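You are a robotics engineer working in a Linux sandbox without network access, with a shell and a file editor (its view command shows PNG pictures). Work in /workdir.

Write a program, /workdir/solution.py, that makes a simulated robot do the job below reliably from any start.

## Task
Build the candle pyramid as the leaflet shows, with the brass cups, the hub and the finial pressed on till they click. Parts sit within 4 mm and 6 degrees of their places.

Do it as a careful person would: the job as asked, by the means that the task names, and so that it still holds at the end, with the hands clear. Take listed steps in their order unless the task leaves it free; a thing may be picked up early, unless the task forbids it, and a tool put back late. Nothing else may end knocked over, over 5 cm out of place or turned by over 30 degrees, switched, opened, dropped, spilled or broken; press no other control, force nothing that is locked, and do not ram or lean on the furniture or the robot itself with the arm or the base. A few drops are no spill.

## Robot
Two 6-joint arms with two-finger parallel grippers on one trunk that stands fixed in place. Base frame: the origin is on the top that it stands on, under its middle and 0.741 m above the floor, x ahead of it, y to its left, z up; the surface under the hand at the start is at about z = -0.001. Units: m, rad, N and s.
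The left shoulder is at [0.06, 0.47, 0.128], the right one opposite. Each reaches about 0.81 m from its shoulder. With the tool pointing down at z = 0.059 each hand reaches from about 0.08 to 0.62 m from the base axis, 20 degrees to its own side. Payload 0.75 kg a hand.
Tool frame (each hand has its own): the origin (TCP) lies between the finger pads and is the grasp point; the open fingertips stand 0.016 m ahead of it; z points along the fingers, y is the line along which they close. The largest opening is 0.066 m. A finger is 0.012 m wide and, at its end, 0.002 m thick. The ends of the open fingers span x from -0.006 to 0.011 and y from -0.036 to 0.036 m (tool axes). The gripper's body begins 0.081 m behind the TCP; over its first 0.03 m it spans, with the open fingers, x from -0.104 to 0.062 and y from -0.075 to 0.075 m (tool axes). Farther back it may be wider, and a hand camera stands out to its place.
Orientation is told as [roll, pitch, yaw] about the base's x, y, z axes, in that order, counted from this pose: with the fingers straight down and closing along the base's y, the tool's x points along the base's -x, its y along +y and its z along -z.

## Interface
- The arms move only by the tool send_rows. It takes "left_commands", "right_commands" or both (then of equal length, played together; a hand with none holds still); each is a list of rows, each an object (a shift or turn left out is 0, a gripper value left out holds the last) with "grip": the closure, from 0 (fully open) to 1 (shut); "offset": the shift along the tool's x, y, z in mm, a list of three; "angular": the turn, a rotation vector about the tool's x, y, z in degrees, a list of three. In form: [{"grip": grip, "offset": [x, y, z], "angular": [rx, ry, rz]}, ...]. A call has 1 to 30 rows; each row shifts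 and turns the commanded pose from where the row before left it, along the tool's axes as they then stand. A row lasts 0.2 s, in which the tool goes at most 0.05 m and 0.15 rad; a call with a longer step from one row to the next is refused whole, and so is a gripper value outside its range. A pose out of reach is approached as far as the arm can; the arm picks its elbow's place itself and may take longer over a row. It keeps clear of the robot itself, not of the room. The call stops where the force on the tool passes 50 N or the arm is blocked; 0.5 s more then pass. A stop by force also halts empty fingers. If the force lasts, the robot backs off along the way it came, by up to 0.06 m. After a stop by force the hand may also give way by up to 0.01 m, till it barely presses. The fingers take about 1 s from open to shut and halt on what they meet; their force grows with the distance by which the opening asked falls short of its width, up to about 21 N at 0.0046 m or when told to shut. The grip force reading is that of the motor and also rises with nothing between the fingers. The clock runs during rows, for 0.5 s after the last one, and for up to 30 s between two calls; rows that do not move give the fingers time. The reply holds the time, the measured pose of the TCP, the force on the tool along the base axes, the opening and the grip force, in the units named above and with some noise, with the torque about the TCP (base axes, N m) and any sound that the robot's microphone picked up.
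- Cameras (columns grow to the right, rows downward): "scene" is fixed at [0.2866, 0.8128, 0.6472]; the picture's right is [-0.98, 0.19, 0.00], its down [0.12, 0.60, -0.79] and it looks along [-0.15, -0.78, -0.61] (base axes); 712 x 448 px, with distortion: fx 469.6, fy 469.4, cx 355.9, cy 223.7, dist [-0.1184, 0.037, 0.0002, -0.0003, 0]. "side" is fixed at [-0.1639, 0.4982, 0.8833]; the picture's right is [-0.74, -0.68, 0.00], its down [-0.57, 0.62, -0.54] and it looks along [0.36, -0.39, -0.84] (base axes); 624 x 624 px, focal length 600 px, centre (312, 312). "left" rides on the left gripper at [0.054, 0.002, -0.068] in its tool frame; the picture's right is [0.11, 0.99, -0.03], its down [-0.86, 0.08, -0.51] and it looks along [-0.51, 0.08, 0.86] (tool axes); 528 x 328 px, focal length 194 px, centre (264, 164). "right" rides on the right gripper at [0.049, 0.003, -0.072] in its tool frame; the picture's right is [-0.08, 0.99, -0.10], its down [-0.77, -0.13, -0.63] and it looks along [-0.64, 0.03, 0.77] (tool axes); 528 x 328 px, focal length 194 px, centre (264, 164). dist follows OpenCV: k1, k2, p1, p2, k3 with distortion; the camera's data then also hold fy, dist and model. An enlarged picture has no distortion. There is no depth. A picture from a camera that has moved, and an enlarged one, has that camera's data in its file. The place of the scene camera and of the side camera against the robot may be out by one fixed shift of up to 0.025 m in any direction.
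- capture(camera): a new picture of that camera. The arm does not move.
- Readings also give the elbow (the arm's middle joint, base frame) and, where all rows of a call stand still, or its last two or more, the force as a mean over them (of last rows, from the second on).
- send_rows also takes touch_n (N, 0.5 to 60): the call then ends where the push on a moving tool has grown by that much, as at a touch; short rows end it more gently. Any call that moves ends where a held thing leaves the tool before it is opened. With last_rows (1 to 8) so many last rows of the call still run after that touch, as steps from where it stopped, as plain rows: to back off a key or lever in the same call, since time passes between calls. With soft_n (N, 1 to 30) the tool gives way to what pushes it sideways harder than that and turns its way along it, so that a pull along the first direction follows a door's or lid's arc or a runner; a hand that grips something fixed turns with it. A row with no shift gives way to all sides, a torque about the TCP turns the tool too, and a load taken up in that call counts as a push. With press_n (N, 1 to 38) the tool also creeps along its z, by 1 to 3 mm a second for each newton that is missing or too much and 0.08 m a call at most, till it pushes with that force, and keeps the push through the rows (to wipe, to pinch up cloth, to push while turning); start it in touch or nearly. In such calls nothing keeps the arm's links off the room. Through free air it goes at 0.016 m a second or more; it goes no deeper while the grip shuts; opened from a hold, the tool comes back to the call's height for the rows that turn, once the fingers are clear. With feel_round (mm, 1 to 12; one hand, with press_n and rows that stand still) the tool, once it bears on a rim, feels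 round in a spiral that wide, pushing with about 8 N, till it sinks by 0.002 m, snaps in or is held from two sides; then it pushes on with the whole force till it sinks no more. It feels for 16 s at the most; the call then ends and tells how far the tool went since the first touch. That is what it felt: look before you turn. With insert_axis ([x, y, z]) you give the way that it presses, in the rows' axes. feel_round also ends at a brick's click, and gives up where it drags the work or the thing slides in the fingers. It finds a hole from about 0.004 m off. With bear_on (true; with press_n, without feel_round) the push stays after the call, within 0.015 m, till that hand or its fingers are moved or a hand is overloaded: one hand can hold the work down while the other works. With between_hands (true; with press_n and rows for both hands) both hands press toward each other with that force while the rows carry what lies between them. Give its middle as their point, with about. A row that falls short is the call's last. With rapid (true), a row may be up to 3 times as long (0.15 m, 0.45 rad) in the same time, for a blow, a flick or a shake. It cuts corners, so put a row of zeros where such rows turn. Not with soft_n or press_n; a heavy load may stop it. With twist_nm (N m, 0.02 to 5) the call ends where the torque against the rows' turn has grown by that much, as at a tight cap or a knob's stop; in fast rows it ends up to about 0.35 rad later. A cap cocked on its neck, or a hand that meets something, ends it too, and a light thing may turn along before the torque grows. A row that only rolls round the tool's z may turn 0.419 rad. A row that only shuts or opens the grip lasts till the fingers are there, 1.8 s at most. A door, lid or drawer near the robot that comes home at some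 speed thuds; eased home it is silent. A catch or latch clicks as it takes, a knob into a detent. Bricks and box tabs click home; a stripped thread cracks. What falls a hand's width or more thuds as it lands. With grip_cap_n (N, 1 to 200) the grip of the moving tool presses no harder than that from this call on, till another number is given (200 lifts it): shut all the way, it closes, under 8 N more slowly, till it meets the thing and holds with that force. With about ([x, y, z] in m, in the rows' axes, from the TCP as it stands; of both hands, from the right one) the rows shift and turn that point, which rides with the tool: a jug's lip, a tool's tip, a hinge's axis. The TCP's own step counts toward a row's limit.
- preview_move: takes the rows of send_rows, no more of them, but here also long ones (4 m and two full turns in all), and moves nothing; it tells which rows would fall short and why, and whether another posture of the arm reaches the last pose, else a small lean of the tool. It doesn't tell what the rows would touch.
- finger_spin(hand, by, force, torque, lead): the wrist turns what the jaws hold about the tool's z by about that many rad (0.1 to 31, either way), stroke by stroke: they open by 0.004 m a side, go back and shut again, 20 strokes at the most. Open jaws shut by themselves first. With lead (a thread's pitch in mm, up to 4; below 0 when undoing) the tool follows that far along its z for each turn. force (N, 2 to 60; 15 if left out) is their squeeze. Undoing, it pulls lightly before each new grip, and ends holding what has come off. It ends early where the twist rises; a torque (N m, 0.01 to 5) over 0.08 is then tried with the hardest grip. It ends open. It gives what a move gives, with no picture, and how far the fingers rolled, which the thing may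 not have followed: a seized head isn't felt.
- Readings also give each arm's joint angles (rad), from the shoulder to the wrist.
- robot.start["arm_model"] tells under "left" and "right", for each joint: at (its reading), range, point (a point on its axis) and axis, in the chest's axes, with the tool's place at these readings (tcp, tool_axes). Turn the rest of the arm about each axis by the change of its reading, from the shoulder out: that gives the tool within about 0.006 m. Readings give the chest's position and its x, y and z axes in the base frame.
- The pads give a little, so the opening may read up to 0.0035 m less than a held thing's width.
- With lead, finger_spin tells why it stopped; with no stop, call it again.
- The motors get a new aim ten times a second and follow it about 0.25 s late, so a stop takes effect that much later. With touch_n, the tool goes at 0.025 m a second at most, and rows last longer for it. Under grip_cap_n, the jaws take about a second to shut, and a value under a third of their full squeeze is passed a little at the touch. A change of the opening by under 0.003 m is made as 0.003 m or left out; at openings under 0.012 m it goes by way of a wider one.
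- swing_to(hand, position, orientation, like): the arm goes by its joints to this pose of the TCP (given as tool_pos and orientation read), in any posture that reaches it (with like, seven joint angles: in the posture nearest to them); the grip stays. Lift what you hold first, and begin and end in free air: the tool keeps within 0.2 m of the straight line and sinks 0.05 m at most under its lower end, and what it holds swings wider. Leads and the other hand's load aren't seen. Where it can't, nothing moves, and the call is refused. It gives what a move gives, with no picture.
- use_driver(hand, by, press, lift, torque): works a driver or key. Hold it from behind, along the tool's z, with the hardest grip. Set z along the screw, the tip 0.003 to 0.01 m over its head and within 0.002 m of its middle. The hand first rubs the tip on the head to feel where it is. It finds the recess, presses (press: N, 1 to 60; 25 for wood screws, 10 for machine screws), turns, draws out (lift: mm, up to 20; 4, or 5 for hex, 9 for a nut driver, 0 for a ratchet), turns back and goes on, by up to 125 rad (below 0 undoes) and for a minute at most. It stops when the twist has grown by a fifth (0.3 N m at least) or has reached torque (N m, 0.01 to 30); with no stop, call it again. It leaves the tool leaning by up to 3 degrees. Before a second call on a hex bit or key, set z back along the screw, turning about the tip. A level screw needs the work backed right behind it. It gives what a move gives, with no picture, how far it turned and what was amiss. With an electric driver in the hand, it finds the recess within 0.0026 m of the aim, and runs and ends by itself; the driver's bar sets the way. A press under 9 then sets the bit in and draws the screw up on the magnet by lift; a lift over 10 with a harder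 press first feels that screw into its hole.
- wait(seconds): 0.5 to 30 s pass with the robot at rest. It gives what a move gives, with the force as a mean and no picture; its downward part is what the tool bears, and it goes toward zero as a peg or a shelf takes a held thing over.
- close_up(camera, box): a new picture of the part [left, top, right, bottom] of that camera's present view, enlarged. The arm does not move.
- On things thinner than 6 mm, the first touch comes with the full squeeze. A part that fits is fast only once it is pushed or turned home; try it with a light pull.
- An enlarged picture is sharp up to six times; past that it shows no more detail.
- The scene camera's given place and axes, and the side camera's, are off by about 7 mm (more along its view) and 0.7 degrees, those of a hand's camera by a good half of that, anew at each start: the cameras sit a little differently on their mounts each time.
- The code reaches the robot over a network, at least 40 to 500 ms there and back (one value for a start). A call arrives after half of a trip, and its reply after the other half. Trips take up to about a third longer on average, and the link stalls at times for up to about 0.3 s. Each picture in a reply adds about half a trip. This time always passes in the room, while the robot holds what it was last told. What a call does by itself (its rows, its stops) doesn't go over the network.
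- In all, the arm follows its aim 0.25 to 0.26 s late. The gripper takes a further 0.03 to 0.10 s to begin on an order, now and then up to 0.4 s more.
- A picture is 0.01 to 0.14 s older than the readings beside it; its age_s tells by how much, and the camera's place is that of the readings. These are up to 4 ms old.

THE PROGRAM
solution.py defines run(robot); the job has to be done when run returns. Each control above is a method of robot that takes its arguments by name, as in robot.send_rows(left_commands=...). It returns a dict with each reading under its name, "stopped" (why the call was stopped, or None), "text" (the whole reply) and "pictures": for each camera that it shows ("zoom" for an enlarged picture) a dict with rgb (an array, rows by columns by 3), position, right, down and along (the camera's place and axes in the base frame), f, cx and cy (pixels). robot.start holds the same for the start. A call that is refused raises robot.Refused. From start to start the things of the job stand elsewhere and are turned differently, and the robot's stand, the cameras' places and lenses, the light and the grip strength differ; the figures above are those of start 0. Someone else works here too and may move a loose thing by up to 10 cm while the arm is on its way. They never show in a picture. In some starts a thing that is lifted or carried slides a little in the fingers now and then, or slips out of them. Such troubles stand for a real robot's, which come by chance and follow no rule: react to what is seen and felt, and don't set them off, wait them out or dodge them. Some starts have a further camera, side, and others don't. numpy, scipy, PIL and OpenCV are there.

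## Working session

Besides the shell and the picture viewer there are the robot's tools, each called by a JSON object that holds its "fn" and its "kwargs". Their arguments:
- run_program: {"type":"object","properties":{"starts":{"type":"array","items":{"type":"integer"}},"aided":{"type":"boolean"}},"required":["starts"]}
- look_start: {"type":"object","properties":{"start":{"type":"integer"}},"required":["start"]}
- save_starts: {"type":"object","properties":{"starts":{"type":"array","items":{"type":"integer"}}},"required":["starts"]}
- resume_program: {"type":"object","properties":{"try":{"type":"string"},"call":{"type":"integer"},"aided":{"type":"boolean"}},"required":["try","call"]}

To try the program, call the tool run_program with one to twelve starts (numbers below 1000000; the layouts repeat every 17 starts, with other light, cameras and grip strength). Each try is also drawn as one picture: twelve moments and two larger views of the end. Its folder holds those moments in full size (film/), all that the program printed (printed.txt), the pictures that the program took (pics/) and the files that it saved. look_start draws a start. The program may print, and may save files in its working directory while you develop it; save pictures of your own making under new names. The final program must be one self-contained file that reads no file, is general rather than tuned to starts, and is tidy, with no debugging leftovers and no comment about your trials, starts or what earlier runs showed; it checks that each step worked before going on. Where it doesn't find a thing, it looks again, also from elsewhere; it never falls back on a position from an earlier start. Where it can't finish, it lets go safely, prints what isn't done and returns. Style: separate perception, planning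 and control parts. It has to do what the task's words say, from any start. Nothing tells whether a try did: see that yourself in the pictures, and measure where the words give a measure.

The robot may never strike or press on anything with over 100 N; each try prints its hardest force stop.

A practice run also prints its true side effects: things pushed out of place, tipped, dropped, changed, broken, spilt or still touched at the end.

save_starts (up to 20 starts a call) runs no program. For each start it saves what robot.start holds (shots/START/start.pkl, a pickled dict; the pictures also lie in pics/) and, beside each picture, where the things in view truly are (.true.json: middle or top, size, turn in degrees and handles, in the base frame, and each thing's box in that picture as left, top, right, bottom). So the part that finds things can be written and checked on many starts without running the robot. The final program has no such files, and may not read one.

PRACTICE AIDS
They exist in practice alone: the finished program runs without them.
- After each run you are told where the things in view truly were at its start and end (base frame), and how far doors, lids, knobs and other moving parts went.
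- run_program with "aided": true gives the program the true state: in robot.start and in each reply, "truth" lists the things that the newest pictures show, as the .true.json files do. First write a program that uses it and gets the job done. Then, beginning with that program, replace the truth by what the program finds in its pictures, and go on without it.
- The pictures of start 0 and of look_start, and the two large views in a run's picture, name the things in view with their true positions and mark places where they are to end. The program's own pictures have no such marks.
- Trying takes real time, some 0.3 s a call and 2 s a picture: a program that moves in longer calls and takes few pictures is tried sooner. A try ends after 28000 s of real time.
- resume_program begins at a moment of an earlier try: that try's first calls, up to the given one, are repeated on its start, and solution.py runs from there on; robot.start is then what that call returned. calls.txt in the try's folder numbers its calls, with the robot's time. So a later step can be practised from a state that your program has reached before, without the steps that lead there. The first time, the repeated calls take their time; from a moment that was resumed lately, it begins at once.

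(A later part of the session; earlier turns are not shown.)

```bash
cd /workdir; ls -R runs/003_start0; cut -c1-400 runs/003_start0/printed.txt | head -70; cat runs/003_start0/calls.txt
```

```text
runs/003_start0:
calls.txt
film
film.png
pics
printed.txt
solution.py

runs/003_start0/film:
00_0s.png
01_0s.png
02_0s.png
03_5s.png
04_5s.png
05_5s.png
06_5s.png
07_5s.png
08_5s.png
09_9s.png
10_9s.png
11_9s.png

runs/003_start0/pics:
000_left.json
000_left.png
000_right.json
000_right.png
000_scene.json
000_scene.png
000_side.json
000_side.png
002_side.json
002_side.png
003_zoom.json
003_zoom.png
004_zoom.json
004_zoom.png
005_zoom.json
005_zoom.png
006_zoom.json
006_zoom.png
007_zoom.json
007_zoom.png
008_zoom.json
008_zoom.png
009_zoom.json
009_zoom.png
011_zoom.json
011_zoom.png
012_zoom.json
012_zoom.png
013_zoom.json
013_zoom.png
014_zoom.json
014_zoom.png
015_zoom.json
015_zoom.png
016_zoom.json
016_zoom.png
017_zoom.json
017_zoom.png
t: 1.4
left_tool_pos: [0.1522, 0.1448, 0.3426]
left_orientation: [0.018, 0.007, 0.0]
left_contact_force: [1.4, -3.2, 2.7]
left_torque: [-0.04, -0.01, -0.04]
left_finger_gap: 0.066
left_gripper_force: 0.0
left_joint angles: [1.293, 0.017, 0.0, 1.159, 0.002, 1.984, 1.293]
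left_elbow: [0.0781, 0.4078, 0.4269]
right_tool_pos: [0.3223, -0.1416, 0.2663]
right_orientation: [-0.018, 0.014, 0.005]
right_contact_force: [-0.7, -0.7, -1.1]
right_torque: [0.02, 0.0, 0.02]
right_finger_gap: 0.066
right_gripper_force: 0.1
right_joint angles: [0.897, 0.248, 0.0, 1.115, 0.0, 1.801, 0.89]
right_elbow: [0.1419, -0.3668, 0.404]
chest position: [-0.0, 0.0, 0.1281]
chest axes: [[1.0, 0.0, 0.0], [0.0, 1.0, 0.0], [0.0, 0.0, 1.0]]
dict_keys(['stopped', 'text', 't', 'left_tool_pos', 'left_orientation', 'left_contact_force', 'left_torque', 'left_finger_gap', 'left_gripper_force', 'left_joint angles', 'left_elbow', 'right_tool_pos', 'right_orientation', 'right_contact_force', 'right_torque', 'right_finger_gap', 'right_gripper_force', 'right_joint angles', 'right_elbow', 'chest position', 'chest axes', 'truth', 'pictures'])
taken
{'position': array([-0.1639,  0.4982,  0.8833]), 'right': array([-0.7364, -0.6765,  0.    ]), 'down': array([-0.5715,  0.6221, -0.5352]), 'along': array([ 0.3621, -0.3941, -0.8447]), 'f': 1385.4, 'cx': 721.1, 'cy': 721.1, 'age_s': 0.073, 'rgb': (624, 624, 3)}
{'position': array([-0.1639,  0.4982,  0.8833]), 'right': array([-0.7364, -0.6765,  0.    ]), 'down': array([-0.5715,  0.6221, -0.5352]), 'along': array([ 0.3621, -0.3941, -0.8447]), 'f': 2770.9, 'cx': 1442.1, 'cy': 1026.1, 'age_s': 0.057, 'rgb': (624, 624, 3)}
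{'position': array([-0.1639,  0.4982,  0.8833]), 'right': array([-0.7364, -0.6765,  0.    ]), 'down': array([-0.5715,  0.6221, -0.5352]), 'along': array([ 0.3621, -0.3941, -0.8447]), 'f': 2770.9, 'cx': 1118.6, 'cy': 1303.5, 'age_s': 0.099, 'rgb': (624, 624, 3)}
{'position': array([-0.1639,  0.4982,  0.8833]), 'right': array([-0.7364, -0.6765,  0.    ]), 'down': array([-0.5715,  0.6221, -0.5352]), 'along': array([ 0.3621, -0.3941, -0.8447]), 'f': 2770.9, 'cx': 1118.6, 'cy': 818.1, 'age_s': 0.063, 'rgb': (624, 624, 3)}
{'position': array([-0.1639,  0.4982,  0.8833]), 'right': array([-0.7364, -0.6765,  0.    ]), 'down': array([-0.5715,  0.6221, -0.5352]), 'along': array([ 0.3621, -0.3941, -0.8447]), 'f': 2770.9, 'cx': 795.0, 'cy': 1164.8, 'age_s': 0.048, 'rgb': (624, 624, 3)}
{'position': array([-0.1639,  0.4982,  0.8833]), 'right': array([-0.7364, -0.6765,  0.    ]), 'down': array([-0.5715,  0.6221, -0.5352]), 'along': array([ 0.3621, -0.3941, -0.8447]), 'f': 2493.8, 'cx': 257.9, 'cy': 923.5, 'age_s': 0.052, 'rgb': (624, 624, 3)}
{'position': array([-0.1639,  0.4982,  0.8833]), 'right': array([-0.7364, -0.6765,  0.    ]), 'down': array([-0.5715,  0.6221, -0.5352]), 'along': array([ 0.3621, -0.3941, -0.8447]), 'f': 3117.2, 'cx': 1414.4, 'cy': 114.4, 'age_s': 0.094, 'rgb': (624, 624, 3)}
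{'position': array([0.2866, 0.8128, 0.6472]), 'right': array([-0.9811,  0.1934,  0.    ]), 'down': array([ 0.1184,  0.6007, -0.7906]), 'along': array([-0.1529, -0.7757, -0.6123]), 'f': 2038.3, 'cx': 824.3, 'cy': 396.3, 'age_s': 0.039, 'rgb': (449, 712, 3)}
{'position': array([0.2866, 0.8128, 0.6472]), 'right': array([-0.9811,  0.1934,  0.    ]), 'down': array([ 0.1184,  0.6007, -0.7906]), 'along': array([-0.1529, -0.7757, -0.6123]), 'f': 2293.3, 'cx': 956.3, 'cy': 68.1, 'age_s': 0.09, 'rgb': (449, 712, 3)}
{'position': array([0.2866, 0.8128, 0.6472]), 'right': array([-0.9811,  0.1934,  0.    ]), 'down': array([ 0.1184,  0.6007, -0.7906]), 'along': array([-0.1529, -0.7757, -0.6123]), 'f': 1660.5, 'cx': 670.8, 'cy': -270.9, 'age_s': 0.085, 'rgb': (449, 712, 3)}
{'position': array([0.2866, 0.8128, 0.6472]), 'right': array([-0.9811,  0.1934,  0.    ]), 'down': array([ 0.1184,  0.6007, -0.7906]), 'along': array([-0.1529, -0.7757, -0.6123]), 'f': 2960.7, 'cx': 138.3, 'cy': -292.4, 'age_s': 0.059, 'rgb': (449, 712, 3)}
{'position': array([ 0.2741, -0.1375,  0.3389]), 'right': array([0.0749, 0.9939, 0.0804]), 'down': array([ 0.776 , -0.1088,  0.6212]), 'along': array([ 0.6263,  0.0158, -0.7794]), 'f': 379.0, 'cx': 125.4, 'cy': 7.8, 'age_s': 0.032, 'rgb': (328, 528, 3)}
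[{'name': 'pyramid base', 'centre': [0.394, 0.059, 0.03], 'size': [0.203, 0.203, 0.062], 'yaw': 122.0, 'tilt': 0, 'foot_top_z': [-0.001, 0.061]}, {'name': 'turntable', 'centre': [0.38, 0.367, 0.087], 'size': [0.081, 0.081, 0.14], 'yaw': 88.0, 'tilt': 0, 'foot_top_z': [0.017, 0.157]}, {'name': 'turned pillar', 'centre': [0.408, 0.422, 0.072], 'size': [0.015, 0.015, 0.134], 'yaw': -36.0, 'tilt': 0, 
[{'name': 'pyramid base', 'centre': [0.394, 0.059, 0.03], 'size': [0.203, 0.203, 0.062], 'yaw': 122.0, 'tilt': 0, 'foot_top_z': [-0.001, 0.061]}, {'name': 'turntable', 'centre': [0.38, 0.367, 0.087], 'size': [0.081, 0.081, 0.14], 'yaw': 88.0, 'tilt': 0, 'foot_top_z': [0.017, 0.157]}, {'name': 'turned pillar', 'centre': [0.408, 0.422, 0.072], 'size': [0.015, 0.015, 0.134], 'yaw': -36.0, 'tilt': 0, 
[{'name': 'pyramid base', 'centre': [0.394, 0.059, 0.03], 'size': [0.203, 0.203, 0.062], 'yaw': 122.0, 'tilt': 0, 'foot_top_z': [-0.001, 0.061]}, {'name': 'turntable', 'centre': [0.38, 0.367, 0.087], 'size': [0.081, 0.081, 0.14], 'yaw': 88.0, 'tilt': 0, 'foot_top_z': [0.017, 0.157]}, {'name': 'turned pillar', 'centre': [0.408, 0.422, 0.072], 'size': [0.015, 0.015, 0.134], 'yaw': -36.0, 'tilt': 0, 
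1 1.4 s swing_to
2 1.7 s capture
3 2.3 s close_up
4 2.8 s close_up
5 3.3 s close_up
6 3.8 s close_up
7 4.3 s close_up
8 4.8 s close_up
9 5.4 s close_up
10 5.9 s close_up
11 6.4 s close_up
12 7.0 s close_up
13 7.5 s close_up
14 8.0 s close_up
15 8.5 s close_up
16 9.1 s close_up
```

View /workdir/runs/003_start0/film.png

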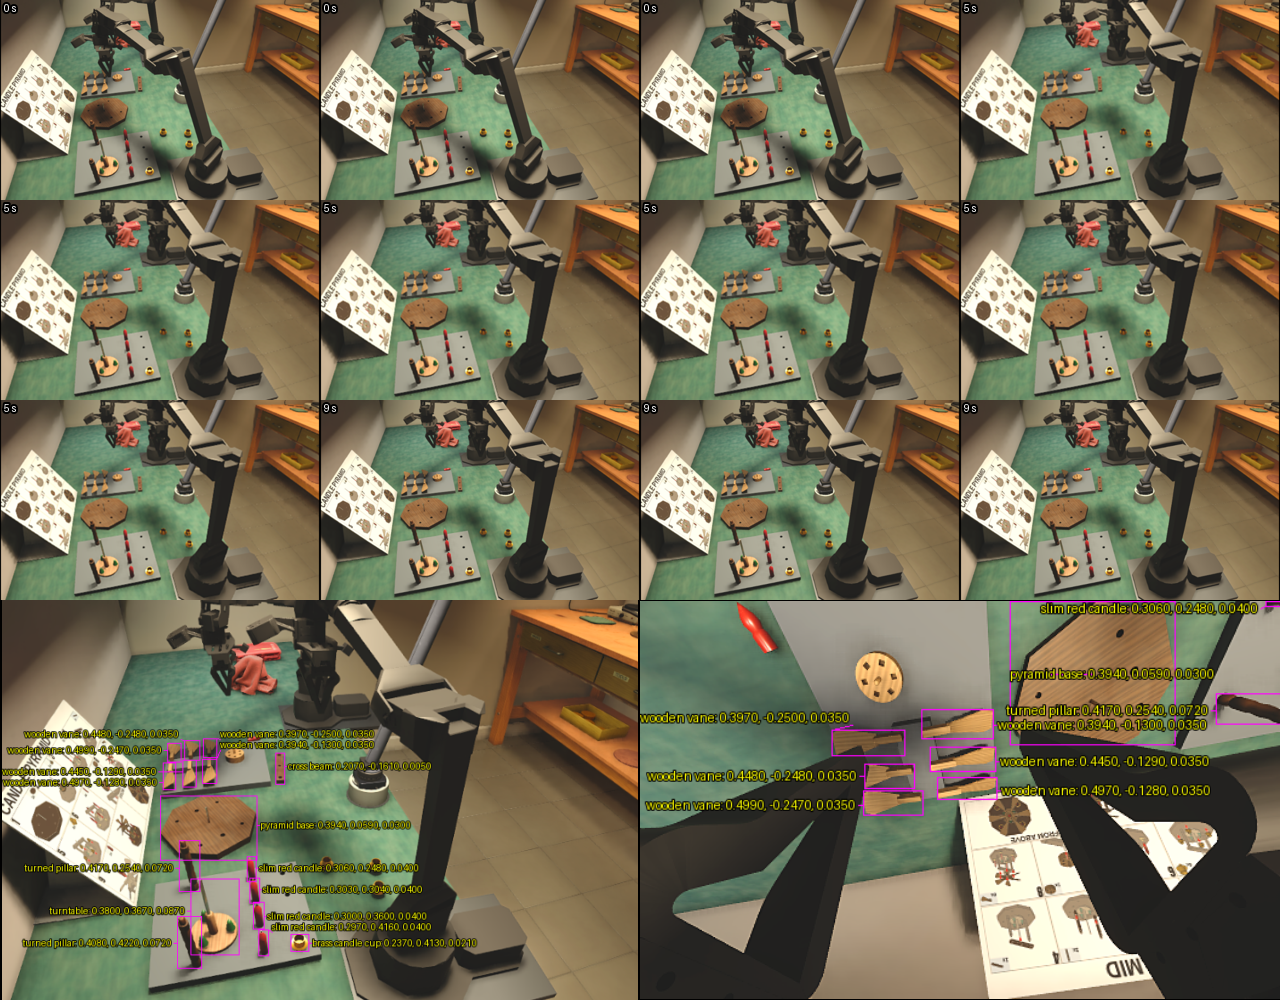

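```bash
cd /workdir; P=runs/003_start0/pics; python3 dev/sheet.py view/a.png 2 1.2 $P/004_zoom.png $P/005_zoom.png $P/006_zoom.png $P/007_zoom.png;  python3 dev/sheet.py view/b.png 2 1 $P/008_zoom.png $P/009_zoom.png $P/011_zoom.png $P/012_zoom.png $P/013_zoom.png $P/014_zoom.png
```

```text
(no output)
```

View /workdir/view/a.png

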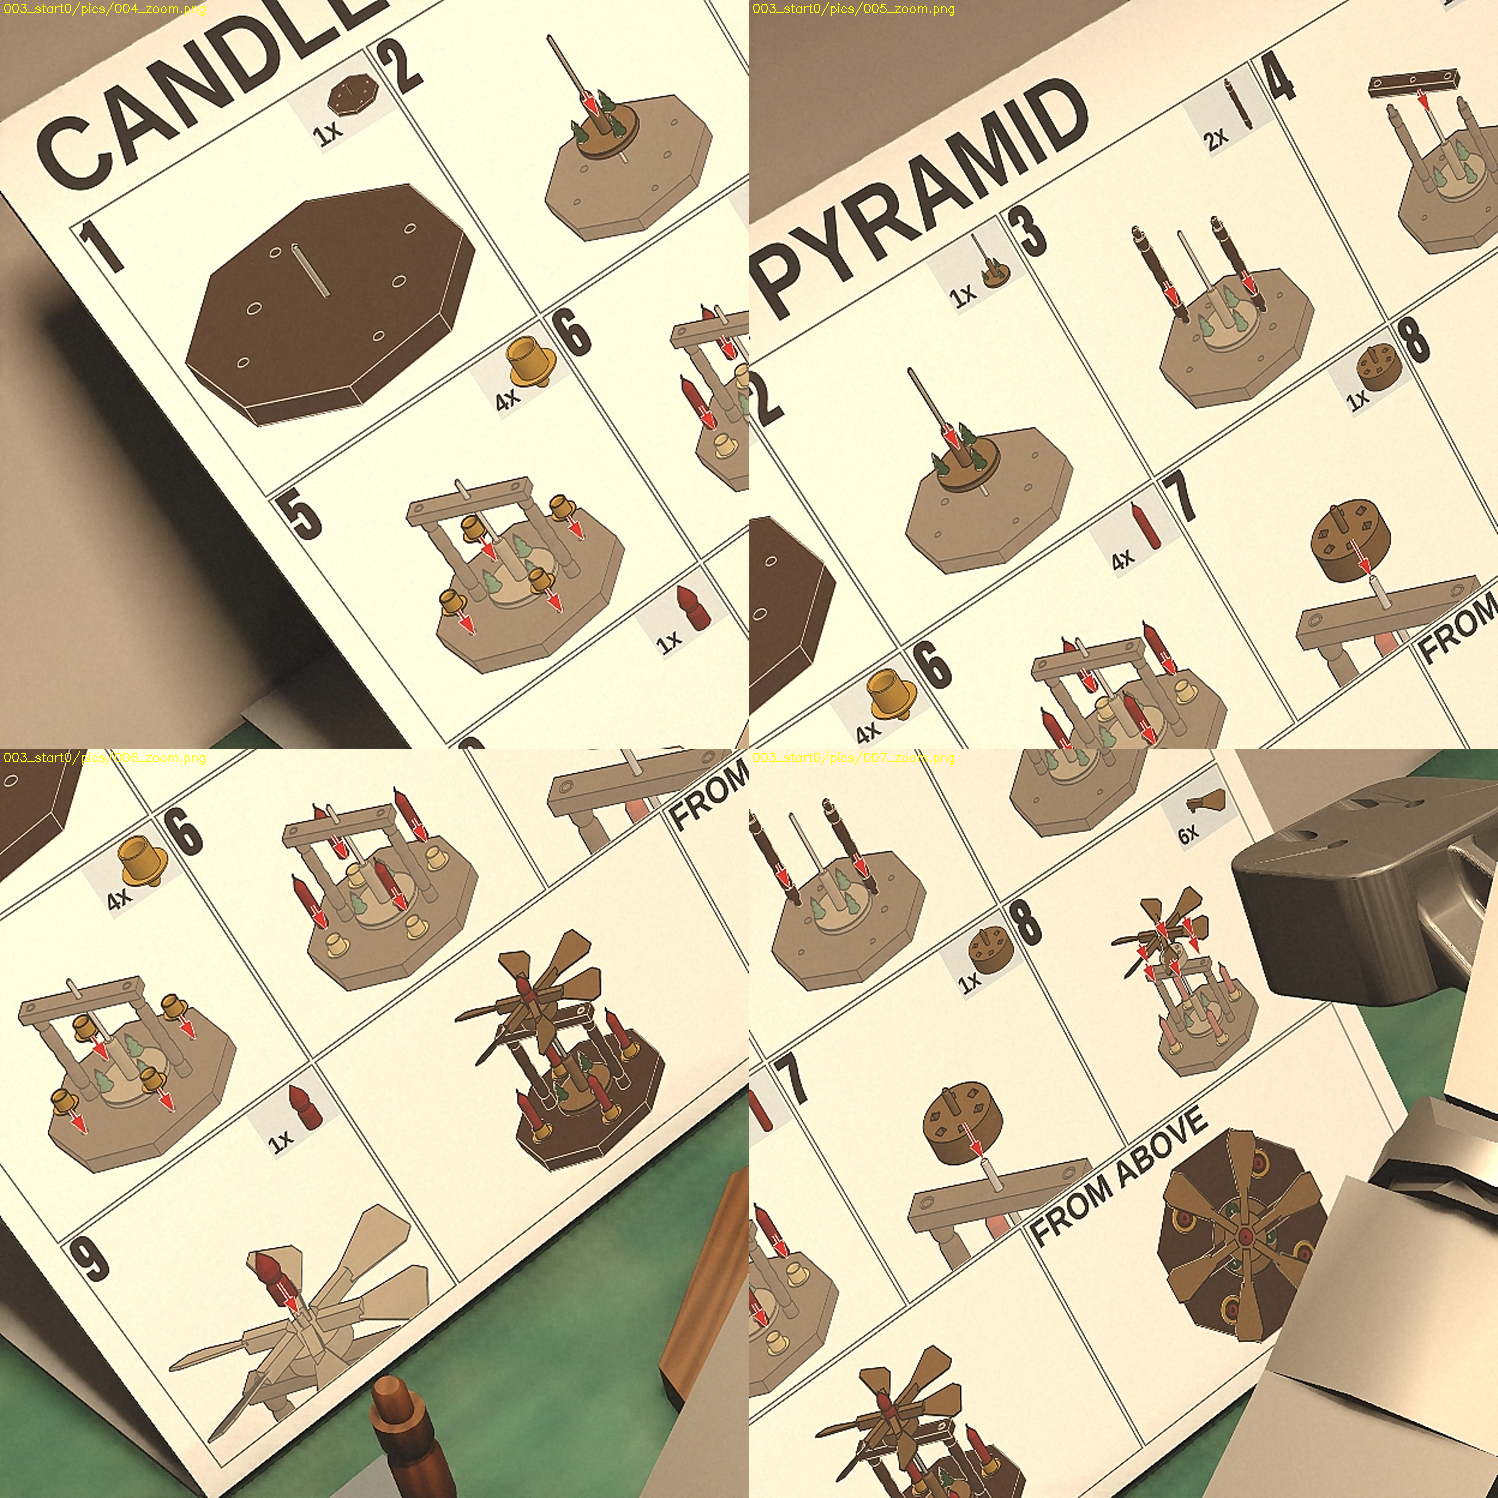

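View /workdir/view/b.png

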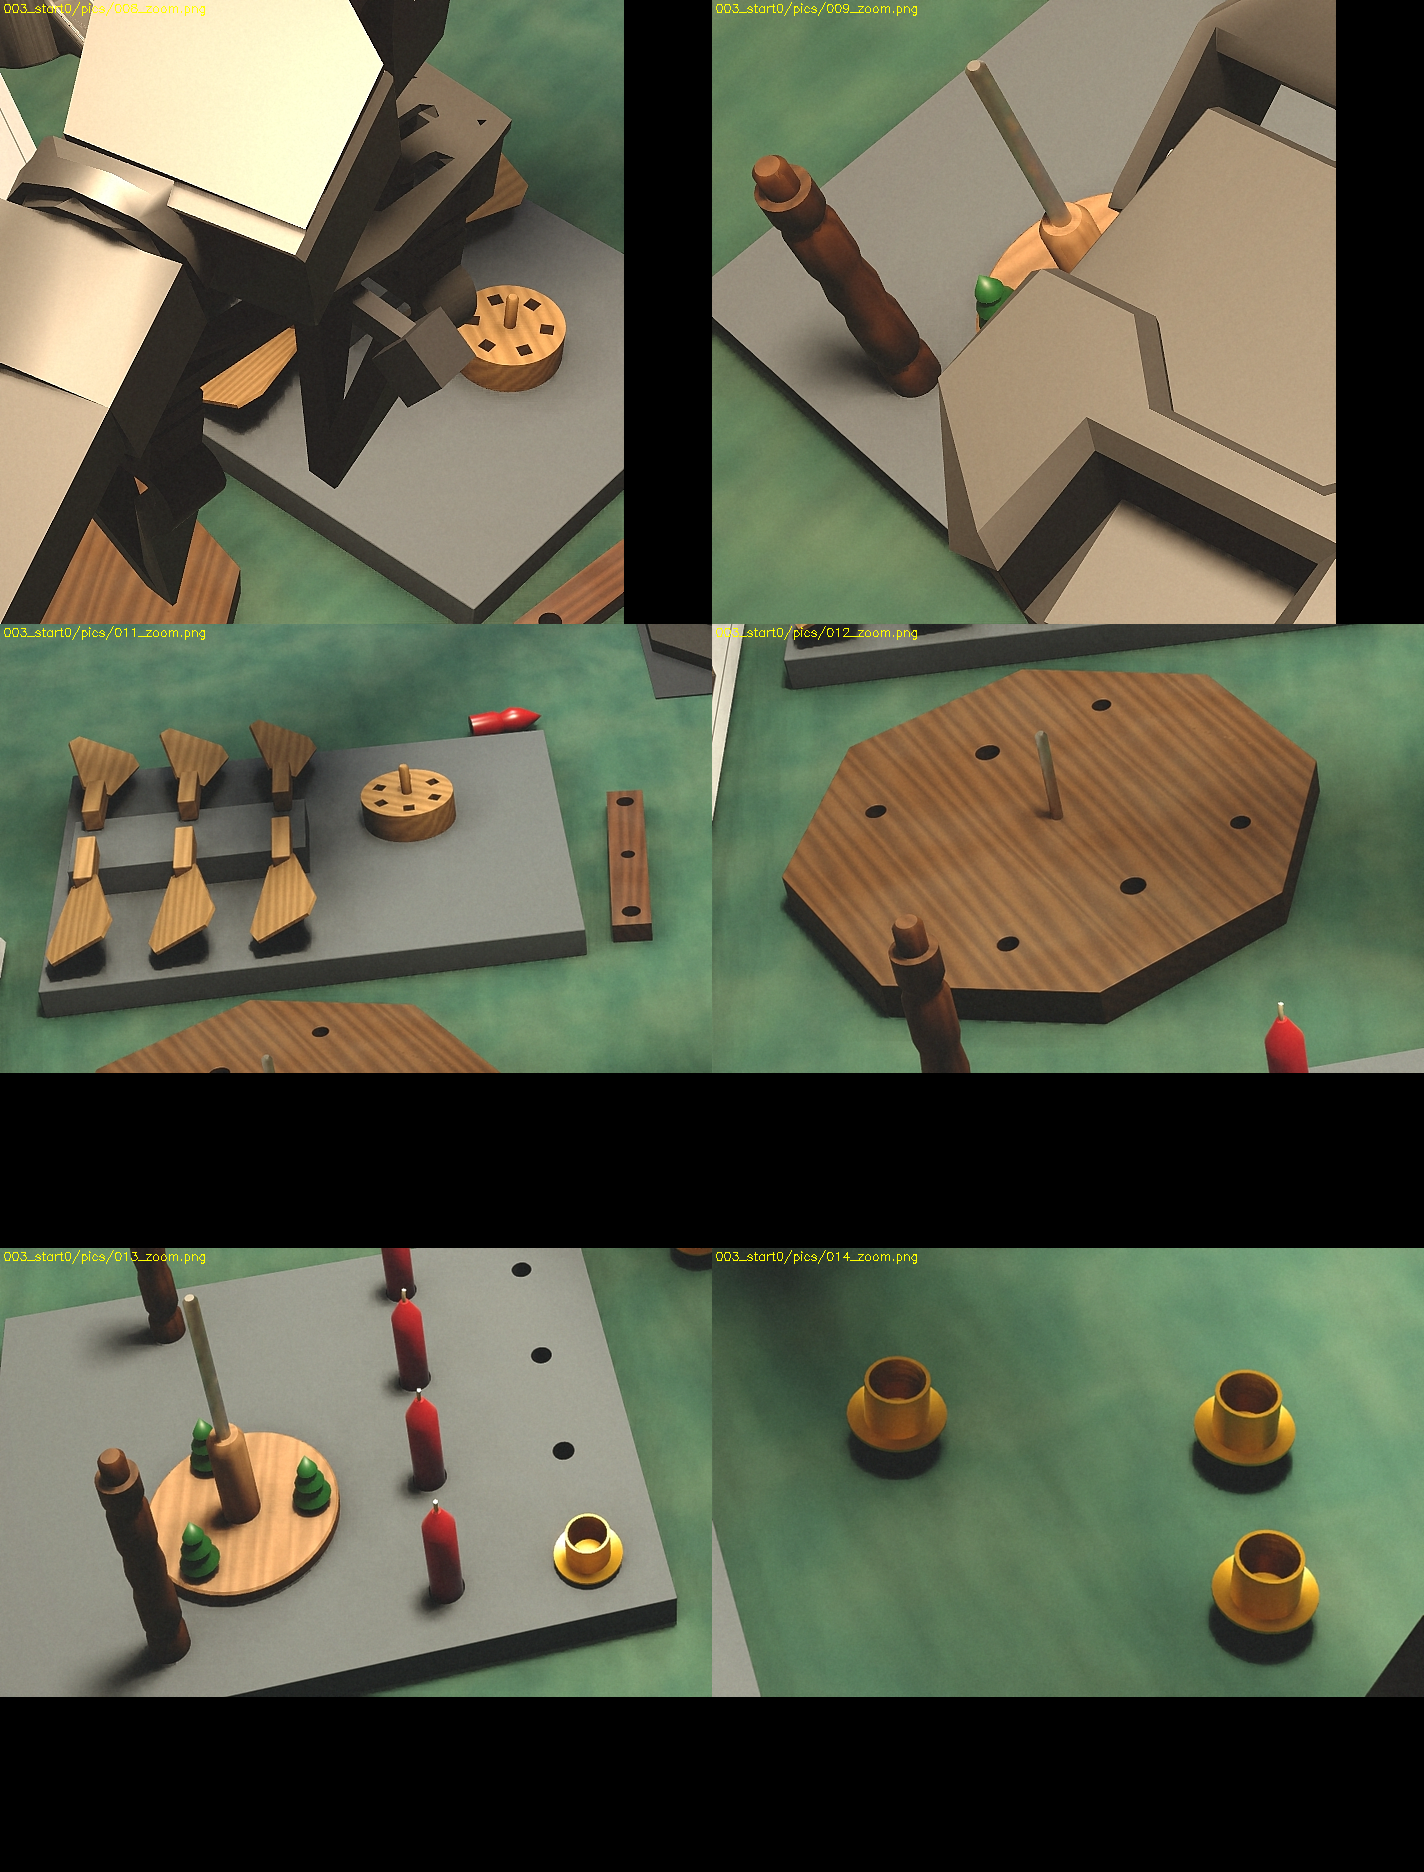

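```bash
cd /workdir
python3 - <<'E'
import pickle,json,numpy as np
np.set_printoptions(precision=3,suppress=True,linewidth=200)
for i in range(17):
    s=pickle.load(open(f'shots/{i}/start.pkl','rb'))
    T=json.load(open(f'shots/{i}/pics/000_scene.true.json'))['things']
    d={}
    for t in T: d.setdefault(t['name'],[]).append(t)
    b=d['pyramid base'][0]; be=d['cross beam'][0]
    print(i,'base',b['centre'][:2],b['size'][0],b['size'][2],b['yaw'],b['foot_top_z'][0],'pil',d['turned pillar'][0]['size'][2],'beam',be['centre'],be['size'],be['yaw'],be['tilt'],[ (t['name'][:9],t['centre'],t['size'],t['tilt']) for t in T if t['name'] not in('pyramid base','turntable','turned pillar','cross beam','slim red candle','wooden vane')])
for i in range(17):
    s=pickle.load(open(f'shots/{i}/start.pkl','rb'))
    p=s['pictures']
    print(i,p['scene']['position'],p['scene']['along'],p['scene']['f'],p['scene']['rgb'].shape,p['left']['f'],p['right']['f'],p['left']['rgb'].shape,s['arm_model']['left']['point'][1],s['arm_model']['right']['point'][1],s['chest position'], 'dist' in p['left'])
E
python3 dev/sheet.py view/a.png 3 0.75 $(for i in 1 2 3 4 5 6 7 8 9 10 11 12 13 14 15; do echo shots/$i/pics/000_scene.png; done)
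```

```text
0 base [0.394, 0.059] 0.203 0.062 122.0 -0.001 pil 0.134 beam [0.207, -0.161, 0.005] [0.141, 0.021, 0.012] 85.0 0 [('brass can', [0.237, 0.413, 0.021], [0.029, 0.029, 0.026], 0)]
1 base [0.333, 0.013] 0.22 0.067 -97.0 -0.002 pil 0.146 beam [0.136, -0.143, 0.004] [0.153, 0.023, 0.013] -92.0 0 [('brass can', [0.232, 0.37, 0.021], [0.032, 0.032, 0.028], 0)]
2 base [0.288, 0.028] 0.224 0.068 -100.0 -0.008 pil 0.148 beam [0.09, -0.233, 0.01] [0.156, 0.023, 0.013] 151.0 10 [('brass can', [0.025, 0.223, 0.006], [0.032, 0.032, 0.029], 0)]
3 base [0.268, 0.0] 0.202 0.062 -93.0 -0.006 pil 0.134 beam [0.041, -0.132, 0.0] [0.14, 0.021, 0.012] -174.0 0 [('brass can', [0.248, 0.344, 0.016], [0.029, 0.029, 0.026], 0)]
4 base [0.371, 0.094] 0.194 0.059 -70.0 -0.003 pil 0.128 beam [0.174, -0.102, 0.002] [0.135, 0.02, 0.011] 103.0 0 [('brass can', [0.082, 0.343, 0.009], [0.028, 0.028, 0.025], 0)]
5 base [0.297, 0.053] 0.222 0.068 -88.0 -0.001 pil 0.147 beam [0.25, -0.126, 0.024] [0.154, 0.023, 0.013] -51.0 0 [('brass can', [0.059, 0.216, 0.013], [0.032, 0.032, 0.029], 0)]
6 base [0.386, 0.055] 0.213 0.065 -76.0 -0.008 pil 0.141 beam [0.215, -0.207, 0.009] [0.148, 0.022, 0.012] 132.0 13 [('brass can', [0.156, 0.25, 0.006], [0.03, 0.03, 0.027], 0)]
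7 base [0.287, 0.011] 0.209 0.064 -114.0 -0.006 pil 0.138 beam [0.03, -0.223, 0.009] [0.145, 0.022, 0.012] -156.0 8 [('brass can', [0.248, 0.36, 0.016], [0.03, 0.03, 0.027], 0)]
8 base [0.356, -0.033] 0.207 0.063 -91.0 -0.009 pil 0.137 beam [0.088, -0.2, 0.006] [0.144, 0.022, 0.012] -28.0 8 [('brass can', [0.198, 0.311, 0.004], [0.03, 0.03, 0.027], 109)]
9 base [0.329, 0.044] 0.195 0.059 -103.0 -0.009 pil 0.129 beam [0.134, -0.2, 0.006] [0.136, 0.02, 0.011] -8.0 8 [('brass can', [0.259, 0.381, 0.004], [0.028, 0.028, 0.025], 0)]
10 base [0.405, 0.039] 0.207 0.063 75.0 -0.002 pil 0.137 beam [0.107, -0.098, 0.016] [0.144, 0.022, 0.012] 125.0 14 [('brass can', [0.126, 0.298, 0.011], [0.03, 0.03, 0.027], 0)]
11 base [0.317, 0.024] 0.214 0.065 -84.0 -0.008 pil 0.142 beam [0.133, -0.2, 0.011] [0.149, 0.022, 0.012] 143.0 11 [('brass can', [0.265, 0.348, 0.022], [0.031, 0.031, 0.028], 45)]
12 base [0.36, -0.004] 0.208 0.064 49.0 -0.009 pil 0.138 beam [0.081, -0.231, -0.003] [0.145, 0.022, 0.012] 80.0 0 [('brass can', [0.124, 0.346, 0.005], [0.03, 0.03, 0.027], 0)]
13 base [0.242, 0.026] 0.199 0.061 -166.0 -0.001 pil 0.132 beam [0.195, -0.125, 0.022] [0.139, 0.021, 0.011] -51.0 0 [('brass can', [0.16, 0.345, 0.012], [0.028, 0.028, 0.026], 0)]
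14 base [0.245, 0.039] 0.202 0.062 -98.0 -0.01 pil 0.134 beam [0.109, -0.181, 0.013] [0.14, 0.021, 0.012] -88.0 0 [('brass can', [0.039, 0.314, 0.003], [0.029, 0.029, 0.026], 0)]
15 base [0.37, 0.036] 0.199 0.061 -109.0 -0.001 pil 0.131 beam [0.124, -0.286, 0.005] [0.138, 0.021, 0.011] -72.0 0 [('brass can', [0.116, 0.204, 0.012], [0.028, 0.028, 0.026], 0)]
16 base [0.228, 0.04] 0.222 0.068 104.0 -0.004 pil 0.147 beam [0.143, -0.149, 0.013] [0.154, 0.023, 0.013] -39.0 10 [('brass can', [0.076, 0.301, 0.01], [0.032, 0.032, 0.029], 0)]
0 [0.287 0.813 0.647] [-0.153 -0.776 -0.612] 469.6 (448, 712, 3) 194.3 194.1 (328, 528, 3) [0.06, 0.47, 0.0] [0.06, -0.47, 0.0] [-0.0, 0.0, 0.1281] False
1 [0.462 0.748 0.633] [-0.281 -0.751 -0.598] 528.1 (448, 712, 3) 190.7 186.3 (328, 528, 3) [0.06, 0.47, 0.0] [0.06, -0.47, 0.0] [0.0001, 0.0003, 0.128] False
2 [-0.09  -0.859  1.04 ] [ 0.212  0.657 -0.724] 581.1 (448, 712, 3) 155.0 172.7 (328, 528, 3) [0.06, 0.47, 0.0] [0.06, -0.47, 0.0] [0.0001, 0.0001, 0.1281] False
3 [-0.49  -0.5    1.145] [ 0.469  0.393 -0.791] 547.4 (448, 712, 3) 176.2 190.9 (328, 528, 3) [0.06, 0.47, 0.0] [0.06, -0.47, 0.0] [0.0, -0.0002, 0.128] False
4 [-0.27   0.859  0.996] [ 0.399 -0.585 -0.707] 569.6 (448, 712, 3) 170.3 171.6 (328, 528, 3) [0.06, 0.47, 0.0] [0.06, -0.47, 0.0] [-0.0, -0.0001, 0.128] False
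5 [-0.495 -1.157  1.078] [ 0.424  0.706 -0.567] 575.3 (448, 712, 3) 189.6 191.2 (328, 528, 3) [0.06, 0.47, 0.0] [0.06, -0.47, 0.0] [0.0001, -0.0, 0.128] False
6 [0.475 0.786 0.612] [-0.299 -0.753 -0.586] 501.1 (448, 712, 3) 159.5 178.7 (328, 528, 3) [0.06, 0.47, 0.0] [0.06, -0.47, 0.0] [-0.0, -0.0001, 0.128] False
7 [-0.697 -0.561  0.852] [ 0.701  0.402 -0.589] 558.4 (448, 712, 3) 158.9 181.0 (328, 528, 3) [0.06, 0.47, 0.0] [0.06, -0.47, 0.0] [-0.0001, -0.0001, 0.1279] False
8 [-0.27  -0.434  0.86 ] [ 0.411  0.473 -0.779] 561.8 (448, 712, 3) 174.1 181.9 (328, 528, 3) [0.06, 0.47, 0.0] [0.06, -0.47, 0.0] [-0.0001, 0.0001, 0.1277] False
9 [-0.282 -0.529  0.603] [ 0.535  0.613 -0.581] 490.7 (448, 712, 3) 175.2 185.3 (328, 528, 3) [0.06, 0.47, 0.0] [0.06, -0.47, 0.0] [0.0001, -0.0, 0.128] False
10 [-0.267 -0.41   0.749] [ 0.496  0.499 -0.711] 494.2 (448, 712, 3) 168.1 178.5 (328, 528, 3) [0.06, 0.47, 0.0] [0.06, -0.47, 0.0] [-0.0, -0.0, 0.1279] False
11 [0.687 0.98  0.814] [-0.361 -0.738 -0.57 ] 564.0 (448, 712, 3) 167.1 190.8 (328, 528, 3) [0.06, 0.47, 0.0] [0.06, -0.47, 0.0] [0.0, 0.0, 0.128] False
12 [-0.532 -0.48   1.065] [ 0.581  0.336 -0.741] 542.0 (448, 712, 3) 185.4 178.5 (328, 528, 3) [0.06, 0.47, 0.0] [0.06, -0.47, 0.0] [0.0, 0.0001, 0.1279] False
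13 [ 0.052 -0.578  0.869] [ 0.202  0.577 -0.792] 581.1 (448, 712, 3) 166.7 172.9 (328, 528, 3) [0.06, 0.47, 0.0] [0.06, -0.47, 0.0] [0.0, -0.0001, 0.128] False
14 [-0.57  -0.65   0.884] [ 0.547  0.551 -0.63 ] 558.4 (448, 712, 3) 174.8 194.1 (328, 528, 3) [0.06, 0.47, 0.0] [0.06, -0.47, 0.0] [0.0001, -0.0001, 0.128] False
15 [-0.526 -1.076  1.169] [ 0.444  0.635 -0.632] 558.4 (448, 712, 3) 180.3 183.9 (328, 528, 3) [0.06, 0.47, 0.0] [0.06, -0.47, 0.0] [-0.0002, 0.0003, 0.1278] False
16 [-0.637  0.979  1.24 ] [ 0.493 -0.547 -0.677] 564.0 (448, 712, 3) 174.6 168.5 (328, 528, 3) [0.06, 0.47, 0.0] [0.06, -0.47, 0.0] [0.0001, 0.0, 0.1279] False
```

View /workdir/view/a.png

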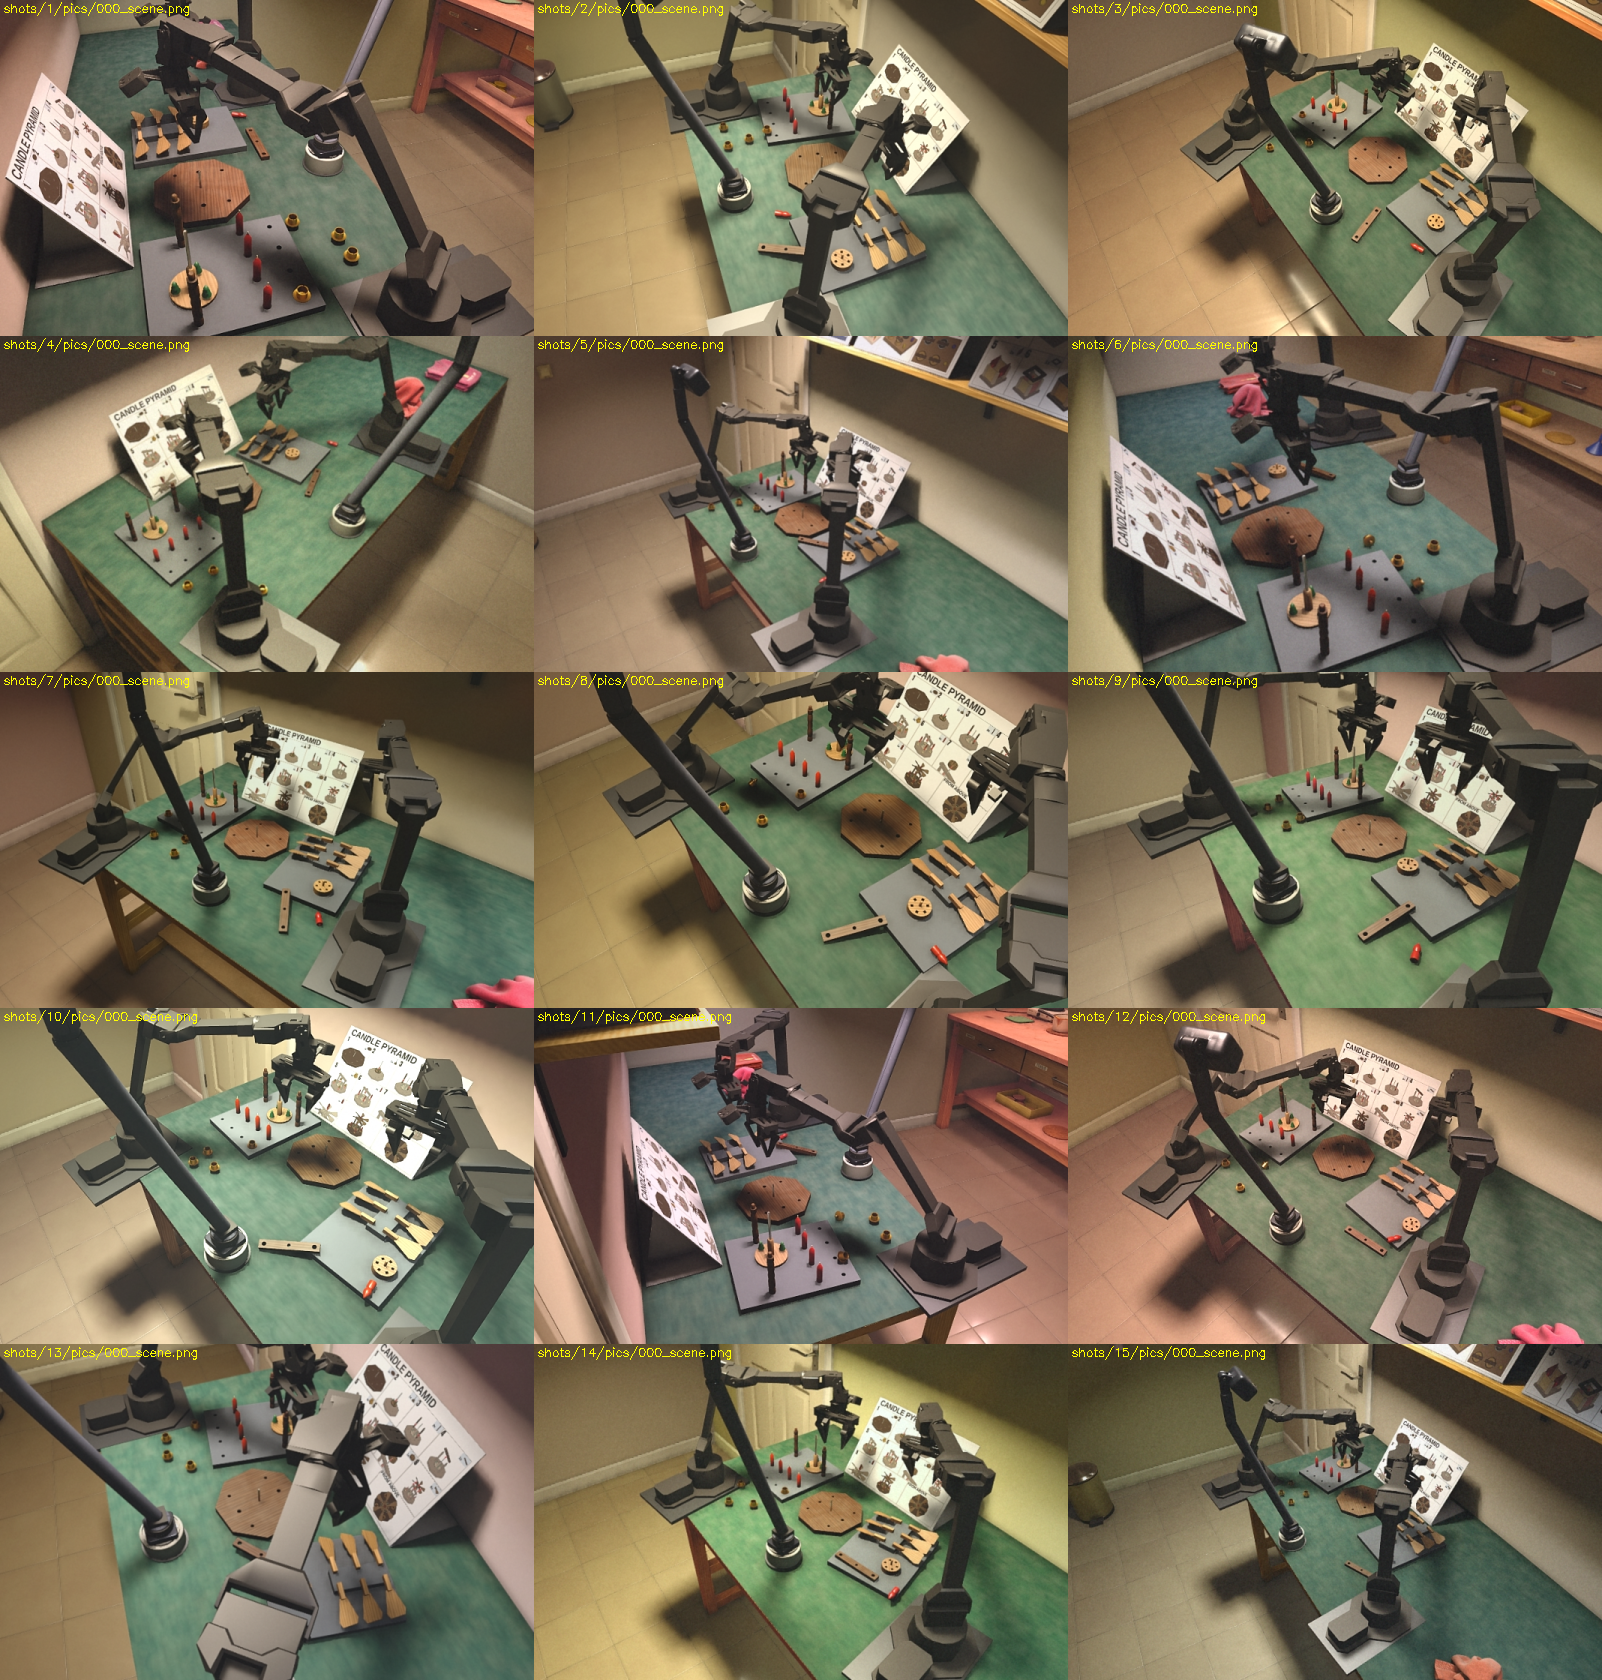

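```bash
cd /workdir; cat > solution.py <<'E'
import numpy as np, time, pickle, os
from scipy.spatial.transform import Rotation as Ro
np.set_printoptions(precision=4,suppress=True,linewidth=200)
R0=np.diag([-1.,1,-1])
def run(robot):
    log=[]
    def call(n,**k):
        t=time.time(); r=getattr(robot,n)(**k); dt=time.time()-t
        if 'left_tool_pos' in r:
            print(n,'%.2f'%dt,r['t'],r['left_tool_pos'],r['left_orientation'],r['left_contact_force'],r['left_joint angles'],r['left_finger_gap'],list(r['pictures']),r['stopped'])
        else: print(n,'%.2f'%dt,list(r.keys()))
        return r
    print([a for a in dir(robot) if not a.startswith('_')])
    r=call('swing_to',hand='left',position=[0.39,0.06,0.15],orientation=[0,0,0])
    r=call('wait',seconds=1)
    r=call('send_rows',left_commands=[{}])
    print(r['text']); print(type(r['pictures']),[type(v) for v in r['pictures'].values()])
    r=call('send_rows',left_commands=[{}]*3)
    for ax in range(3):
        print('axis',ax)
        for s in [1]*6+[-1]*10+[4]:
            o=[0,0,0];o[ax]=s
            r=call('send_rows',left_commands=[{'offset':o}])
    r=call('capture',camera='left')
    r=call('close_up',camera='left',box=[132,82,396,246])
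    r=call('send_rows',left_commands=[{'grip':1}])
    r=call('capture',camera='left')
    r=call('close_up',camera='left',box=[132,82,396,246])
    r=robot.preview_move(left_commands=[{'offset':[0,0,-700]}]); print(r)
E
```

```text
(no output)
```

{"fn": "run_program", "kwargs": {"starts": [0]}}

```text
start 0: the program ran to its end; ended at 64 s after 61 calls; force stops 0; side effects: none; picture: runs/004_start0/film.png
truly, at the start (base frame, m): pyramid base middle [0.394, 0.059, 0.03], turned 122.0 degrees; turntable middle [0.38, 0.367, 0.087], turned 88.0 degrees; turned pillar middle [0.408, 0.422, 0.072], turned -36.0 degrees; turned pillar middle [0.417, 0.254, 0.072], turned 3.0 degrees; cross beam middle [0.207, -0.161, 0.005], turned 85.0 degrees; slim red candle middle [0.297, 0.416, 0.04], turned 99.0 degrees; slim red candle middle [0.3, 0.36, 0.04], turned 123.0 degrees; slim red candle middle [0.303, 0.304, 0.04], turned -135.0 degrees; slim red candle middle [0.306, 0.248, 0.04], turned -129.0 degrees; wooden vane middle [0.394, -0.13, 0.035], turned 91.0 degrees; wooden vane middle [0.397, -0.25, 0.035], turned -89.0 degrees; wooden vane middle [0.445, -0.129, 0.035], turned 91.0 degrees; wooden vane middle [0.448, -0.248, 0.035], turned -89.0 degrees; wooden vane middle [0.497, -0.128, 0.035], turned 91.0 degrees; wooden vane middle [0.499, -0.247, 0.035], turned -89.0 degrees; brass candle cup middle [0.237, 0.413, 0.021], turned -44.0 degrees
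truly, at the end (base frame, m): pyramid base middle [0.394, 0.059, 0.03], turned 122.0 degrees; turntable middle [0.38, 0.367, 0.087], turned 88.0 degrees; turned pillar middle [0.408, 0.422, 0.072], turned -36.0 degrees; turned pillar middle [0.417, 0.254, 0.072], turned 3.0 degrees; cross beam middle [0.207, -0.161, 0.005], turned 85.0 degrees; slim red candle middle [0.297, 0.416, 0.04], turned 99.0 degrees; slim red candle middle [0.3, 0.36, 0.04], turned 123.0 degrees; slim red candle middle [0.303, 0.304, 0.04], turned -135.0 degrees; slim red candle middle [0.306, 0.248, 0.04], turned -129.0 degrees; wooden vane middle [0.394, -0.13, 0.035], turned 91.0 degrees; wooden vane middle [0.397, -0.25, 0.035], turned -89.0 degrees; wooden vane middle [0.445, -0.129, 0.035], turned 91.0 degrees; wooden vane middle [0.448, -0.248, 0.035], turned -89.0 degrees; wooden vane middle [0.497, -0.128, 0.035], turned 91.0 degrees; wooden vane middle [0.499, -0.247, 0.035], turned -89.0 degrees; brass candle cup middle [0.237, 0.413, 0.021], turned -44.0 degrees
[0.3905, 0.0603, 0.129] [0.023, 0.023, -0.001] [3.8, -4.3, 1.8] [0.89, 0.668, 0.0, 0.895, 0.003, 1.609, 0.888] 0.066 [] None
send_rows 0.68 49.4 [0.3905, 0.0603, 0.129] [0.023, 0.023, -0.001] [3.3, -3.9, 0.6] [0.89, 0.668, 0.0, 0.895, 0.003, 1.609, 0.888] 0.066 [] None
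send_rows 0.46 50.4 [0.3903, 0.0606, 0.129] [0.024, 0.023, -0.001] [2.8, -2.1, 0.4] [0.89, 0.668, 0.0, 0.895, 0.003, 1.611, 0.888] 0.066 [] None
send_rows 0.44 51.5 [0.3901, 0.0611, 0.1288] [0.026, 0.024, -0.002] [2.8, -3.0, 0.0] [0.89, 0.668, 0.0, 0.895, 0.003, 1.613, 0.888] 0.066 [] None
send_rows 0.43 52.5 [0.3892, 0.062, 0.1285] [0.03, 0.028, -0.001] [0.4, 0.8, -1.4] [0.89, 0.668, 0.0, 0.897, 0.003, 1.618, 0.888] 0.066 [] None
send_rows 0.44 53.6 [0.3888, 0.0625, 0.1289] [0.033, 0.03, -0.001] [-1.1, 2.3, -1.4] [0.89, 0.668, 0.0, 0.895, 0.003, 1.621, 0.888] 0.066 [] None
send_rows 0.67 54.6 [0.389, 0.0626, 0.1291] [0.033, 0.03, -0.001] [-0.8, 2.3, -1.2] [0.89, 0.668, 0.0, 0.895, 0.003, 1.623, 0.888] 0.066 [] None
send_rows 0.43 55.7 [0.3889, 0.0626, 0.1305] [0.033, 0.03, -0.001] [-0.8, 1.3, -2.0] [0.89, 0.668, 0.0, 0.892, 0.003, 1.627, 0.888] 0.066 [] None
send_rows 0.45 56.8 [0.3889, 0.0622, 0.1322] [0.032, 0.03, -0.001] [-0.8, 2.2, -1.7] [0.89, 0.668, 0.0, 0.887, 0.003, 1.632, 0.888] 0.066 [] None
send_rows 0.45 57.8 [0.3889, 0.0624, 0.1342] [0.032, 0.028, -0.001] [-1.8, 3.1, -1.4] [0.89, 0.667, 0.0, 0.88, 0.003, 1.637, 0.888] 0.066 [] None
send_rows 0.48 58.9 [0.389, 0.0625, 0.1349] [0.032, 0.03, -0.001] [-1.5, 2.3, -3.1] [0.89, 0.667, 0.0, 0.878, 0.003, 1.641, 0.888] 0.066 [] None
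send_rows 0.72 59.9 [0.39, 0.0611, 0.135] [0.026, 0.024, -0.002] [1.7, -2.1, 0.2] [0.89, 0.668, 0.0, 0.876, 0.003, 1.634, 0.888] 0.066 [] None
capture 0.40 ['stopped', 'text', 'taken', 'pictures']
close_up 0.42 ['stopped', 'text', '2.00 times; it has an f, cx and cy of its own', 'pictures']
send_rows 0.87 62.9 [0.391, 0.0607, 0.1337] [0.023, 0.019, -0.002] [3.9, -5.4, 1.3] [0.89, 0.668, 0.0, 0.88, 0.002, 1.625, 0.888] 0.0 [] None
capture 0.40 ['stopped', 'text', 'taken', 'pictures']
close_up 0.41 ['stopped', 'text', '2.00 times; it has an f, cx and cy of its own', 'pictures']
{'stopped': None, 'text': 'left hand would fall short: row 1 (row 1: the arm is stretched; short by 0.622 m and 0.0 rad; no clear posture reaches the last pose from here)', 'left hand would fall short': 'row 1 (row 1: the arm is stretched; short by 0.622 m and 0.0 rad; no clear posture reaches the last pose from here)', 'pictures': {}}
```

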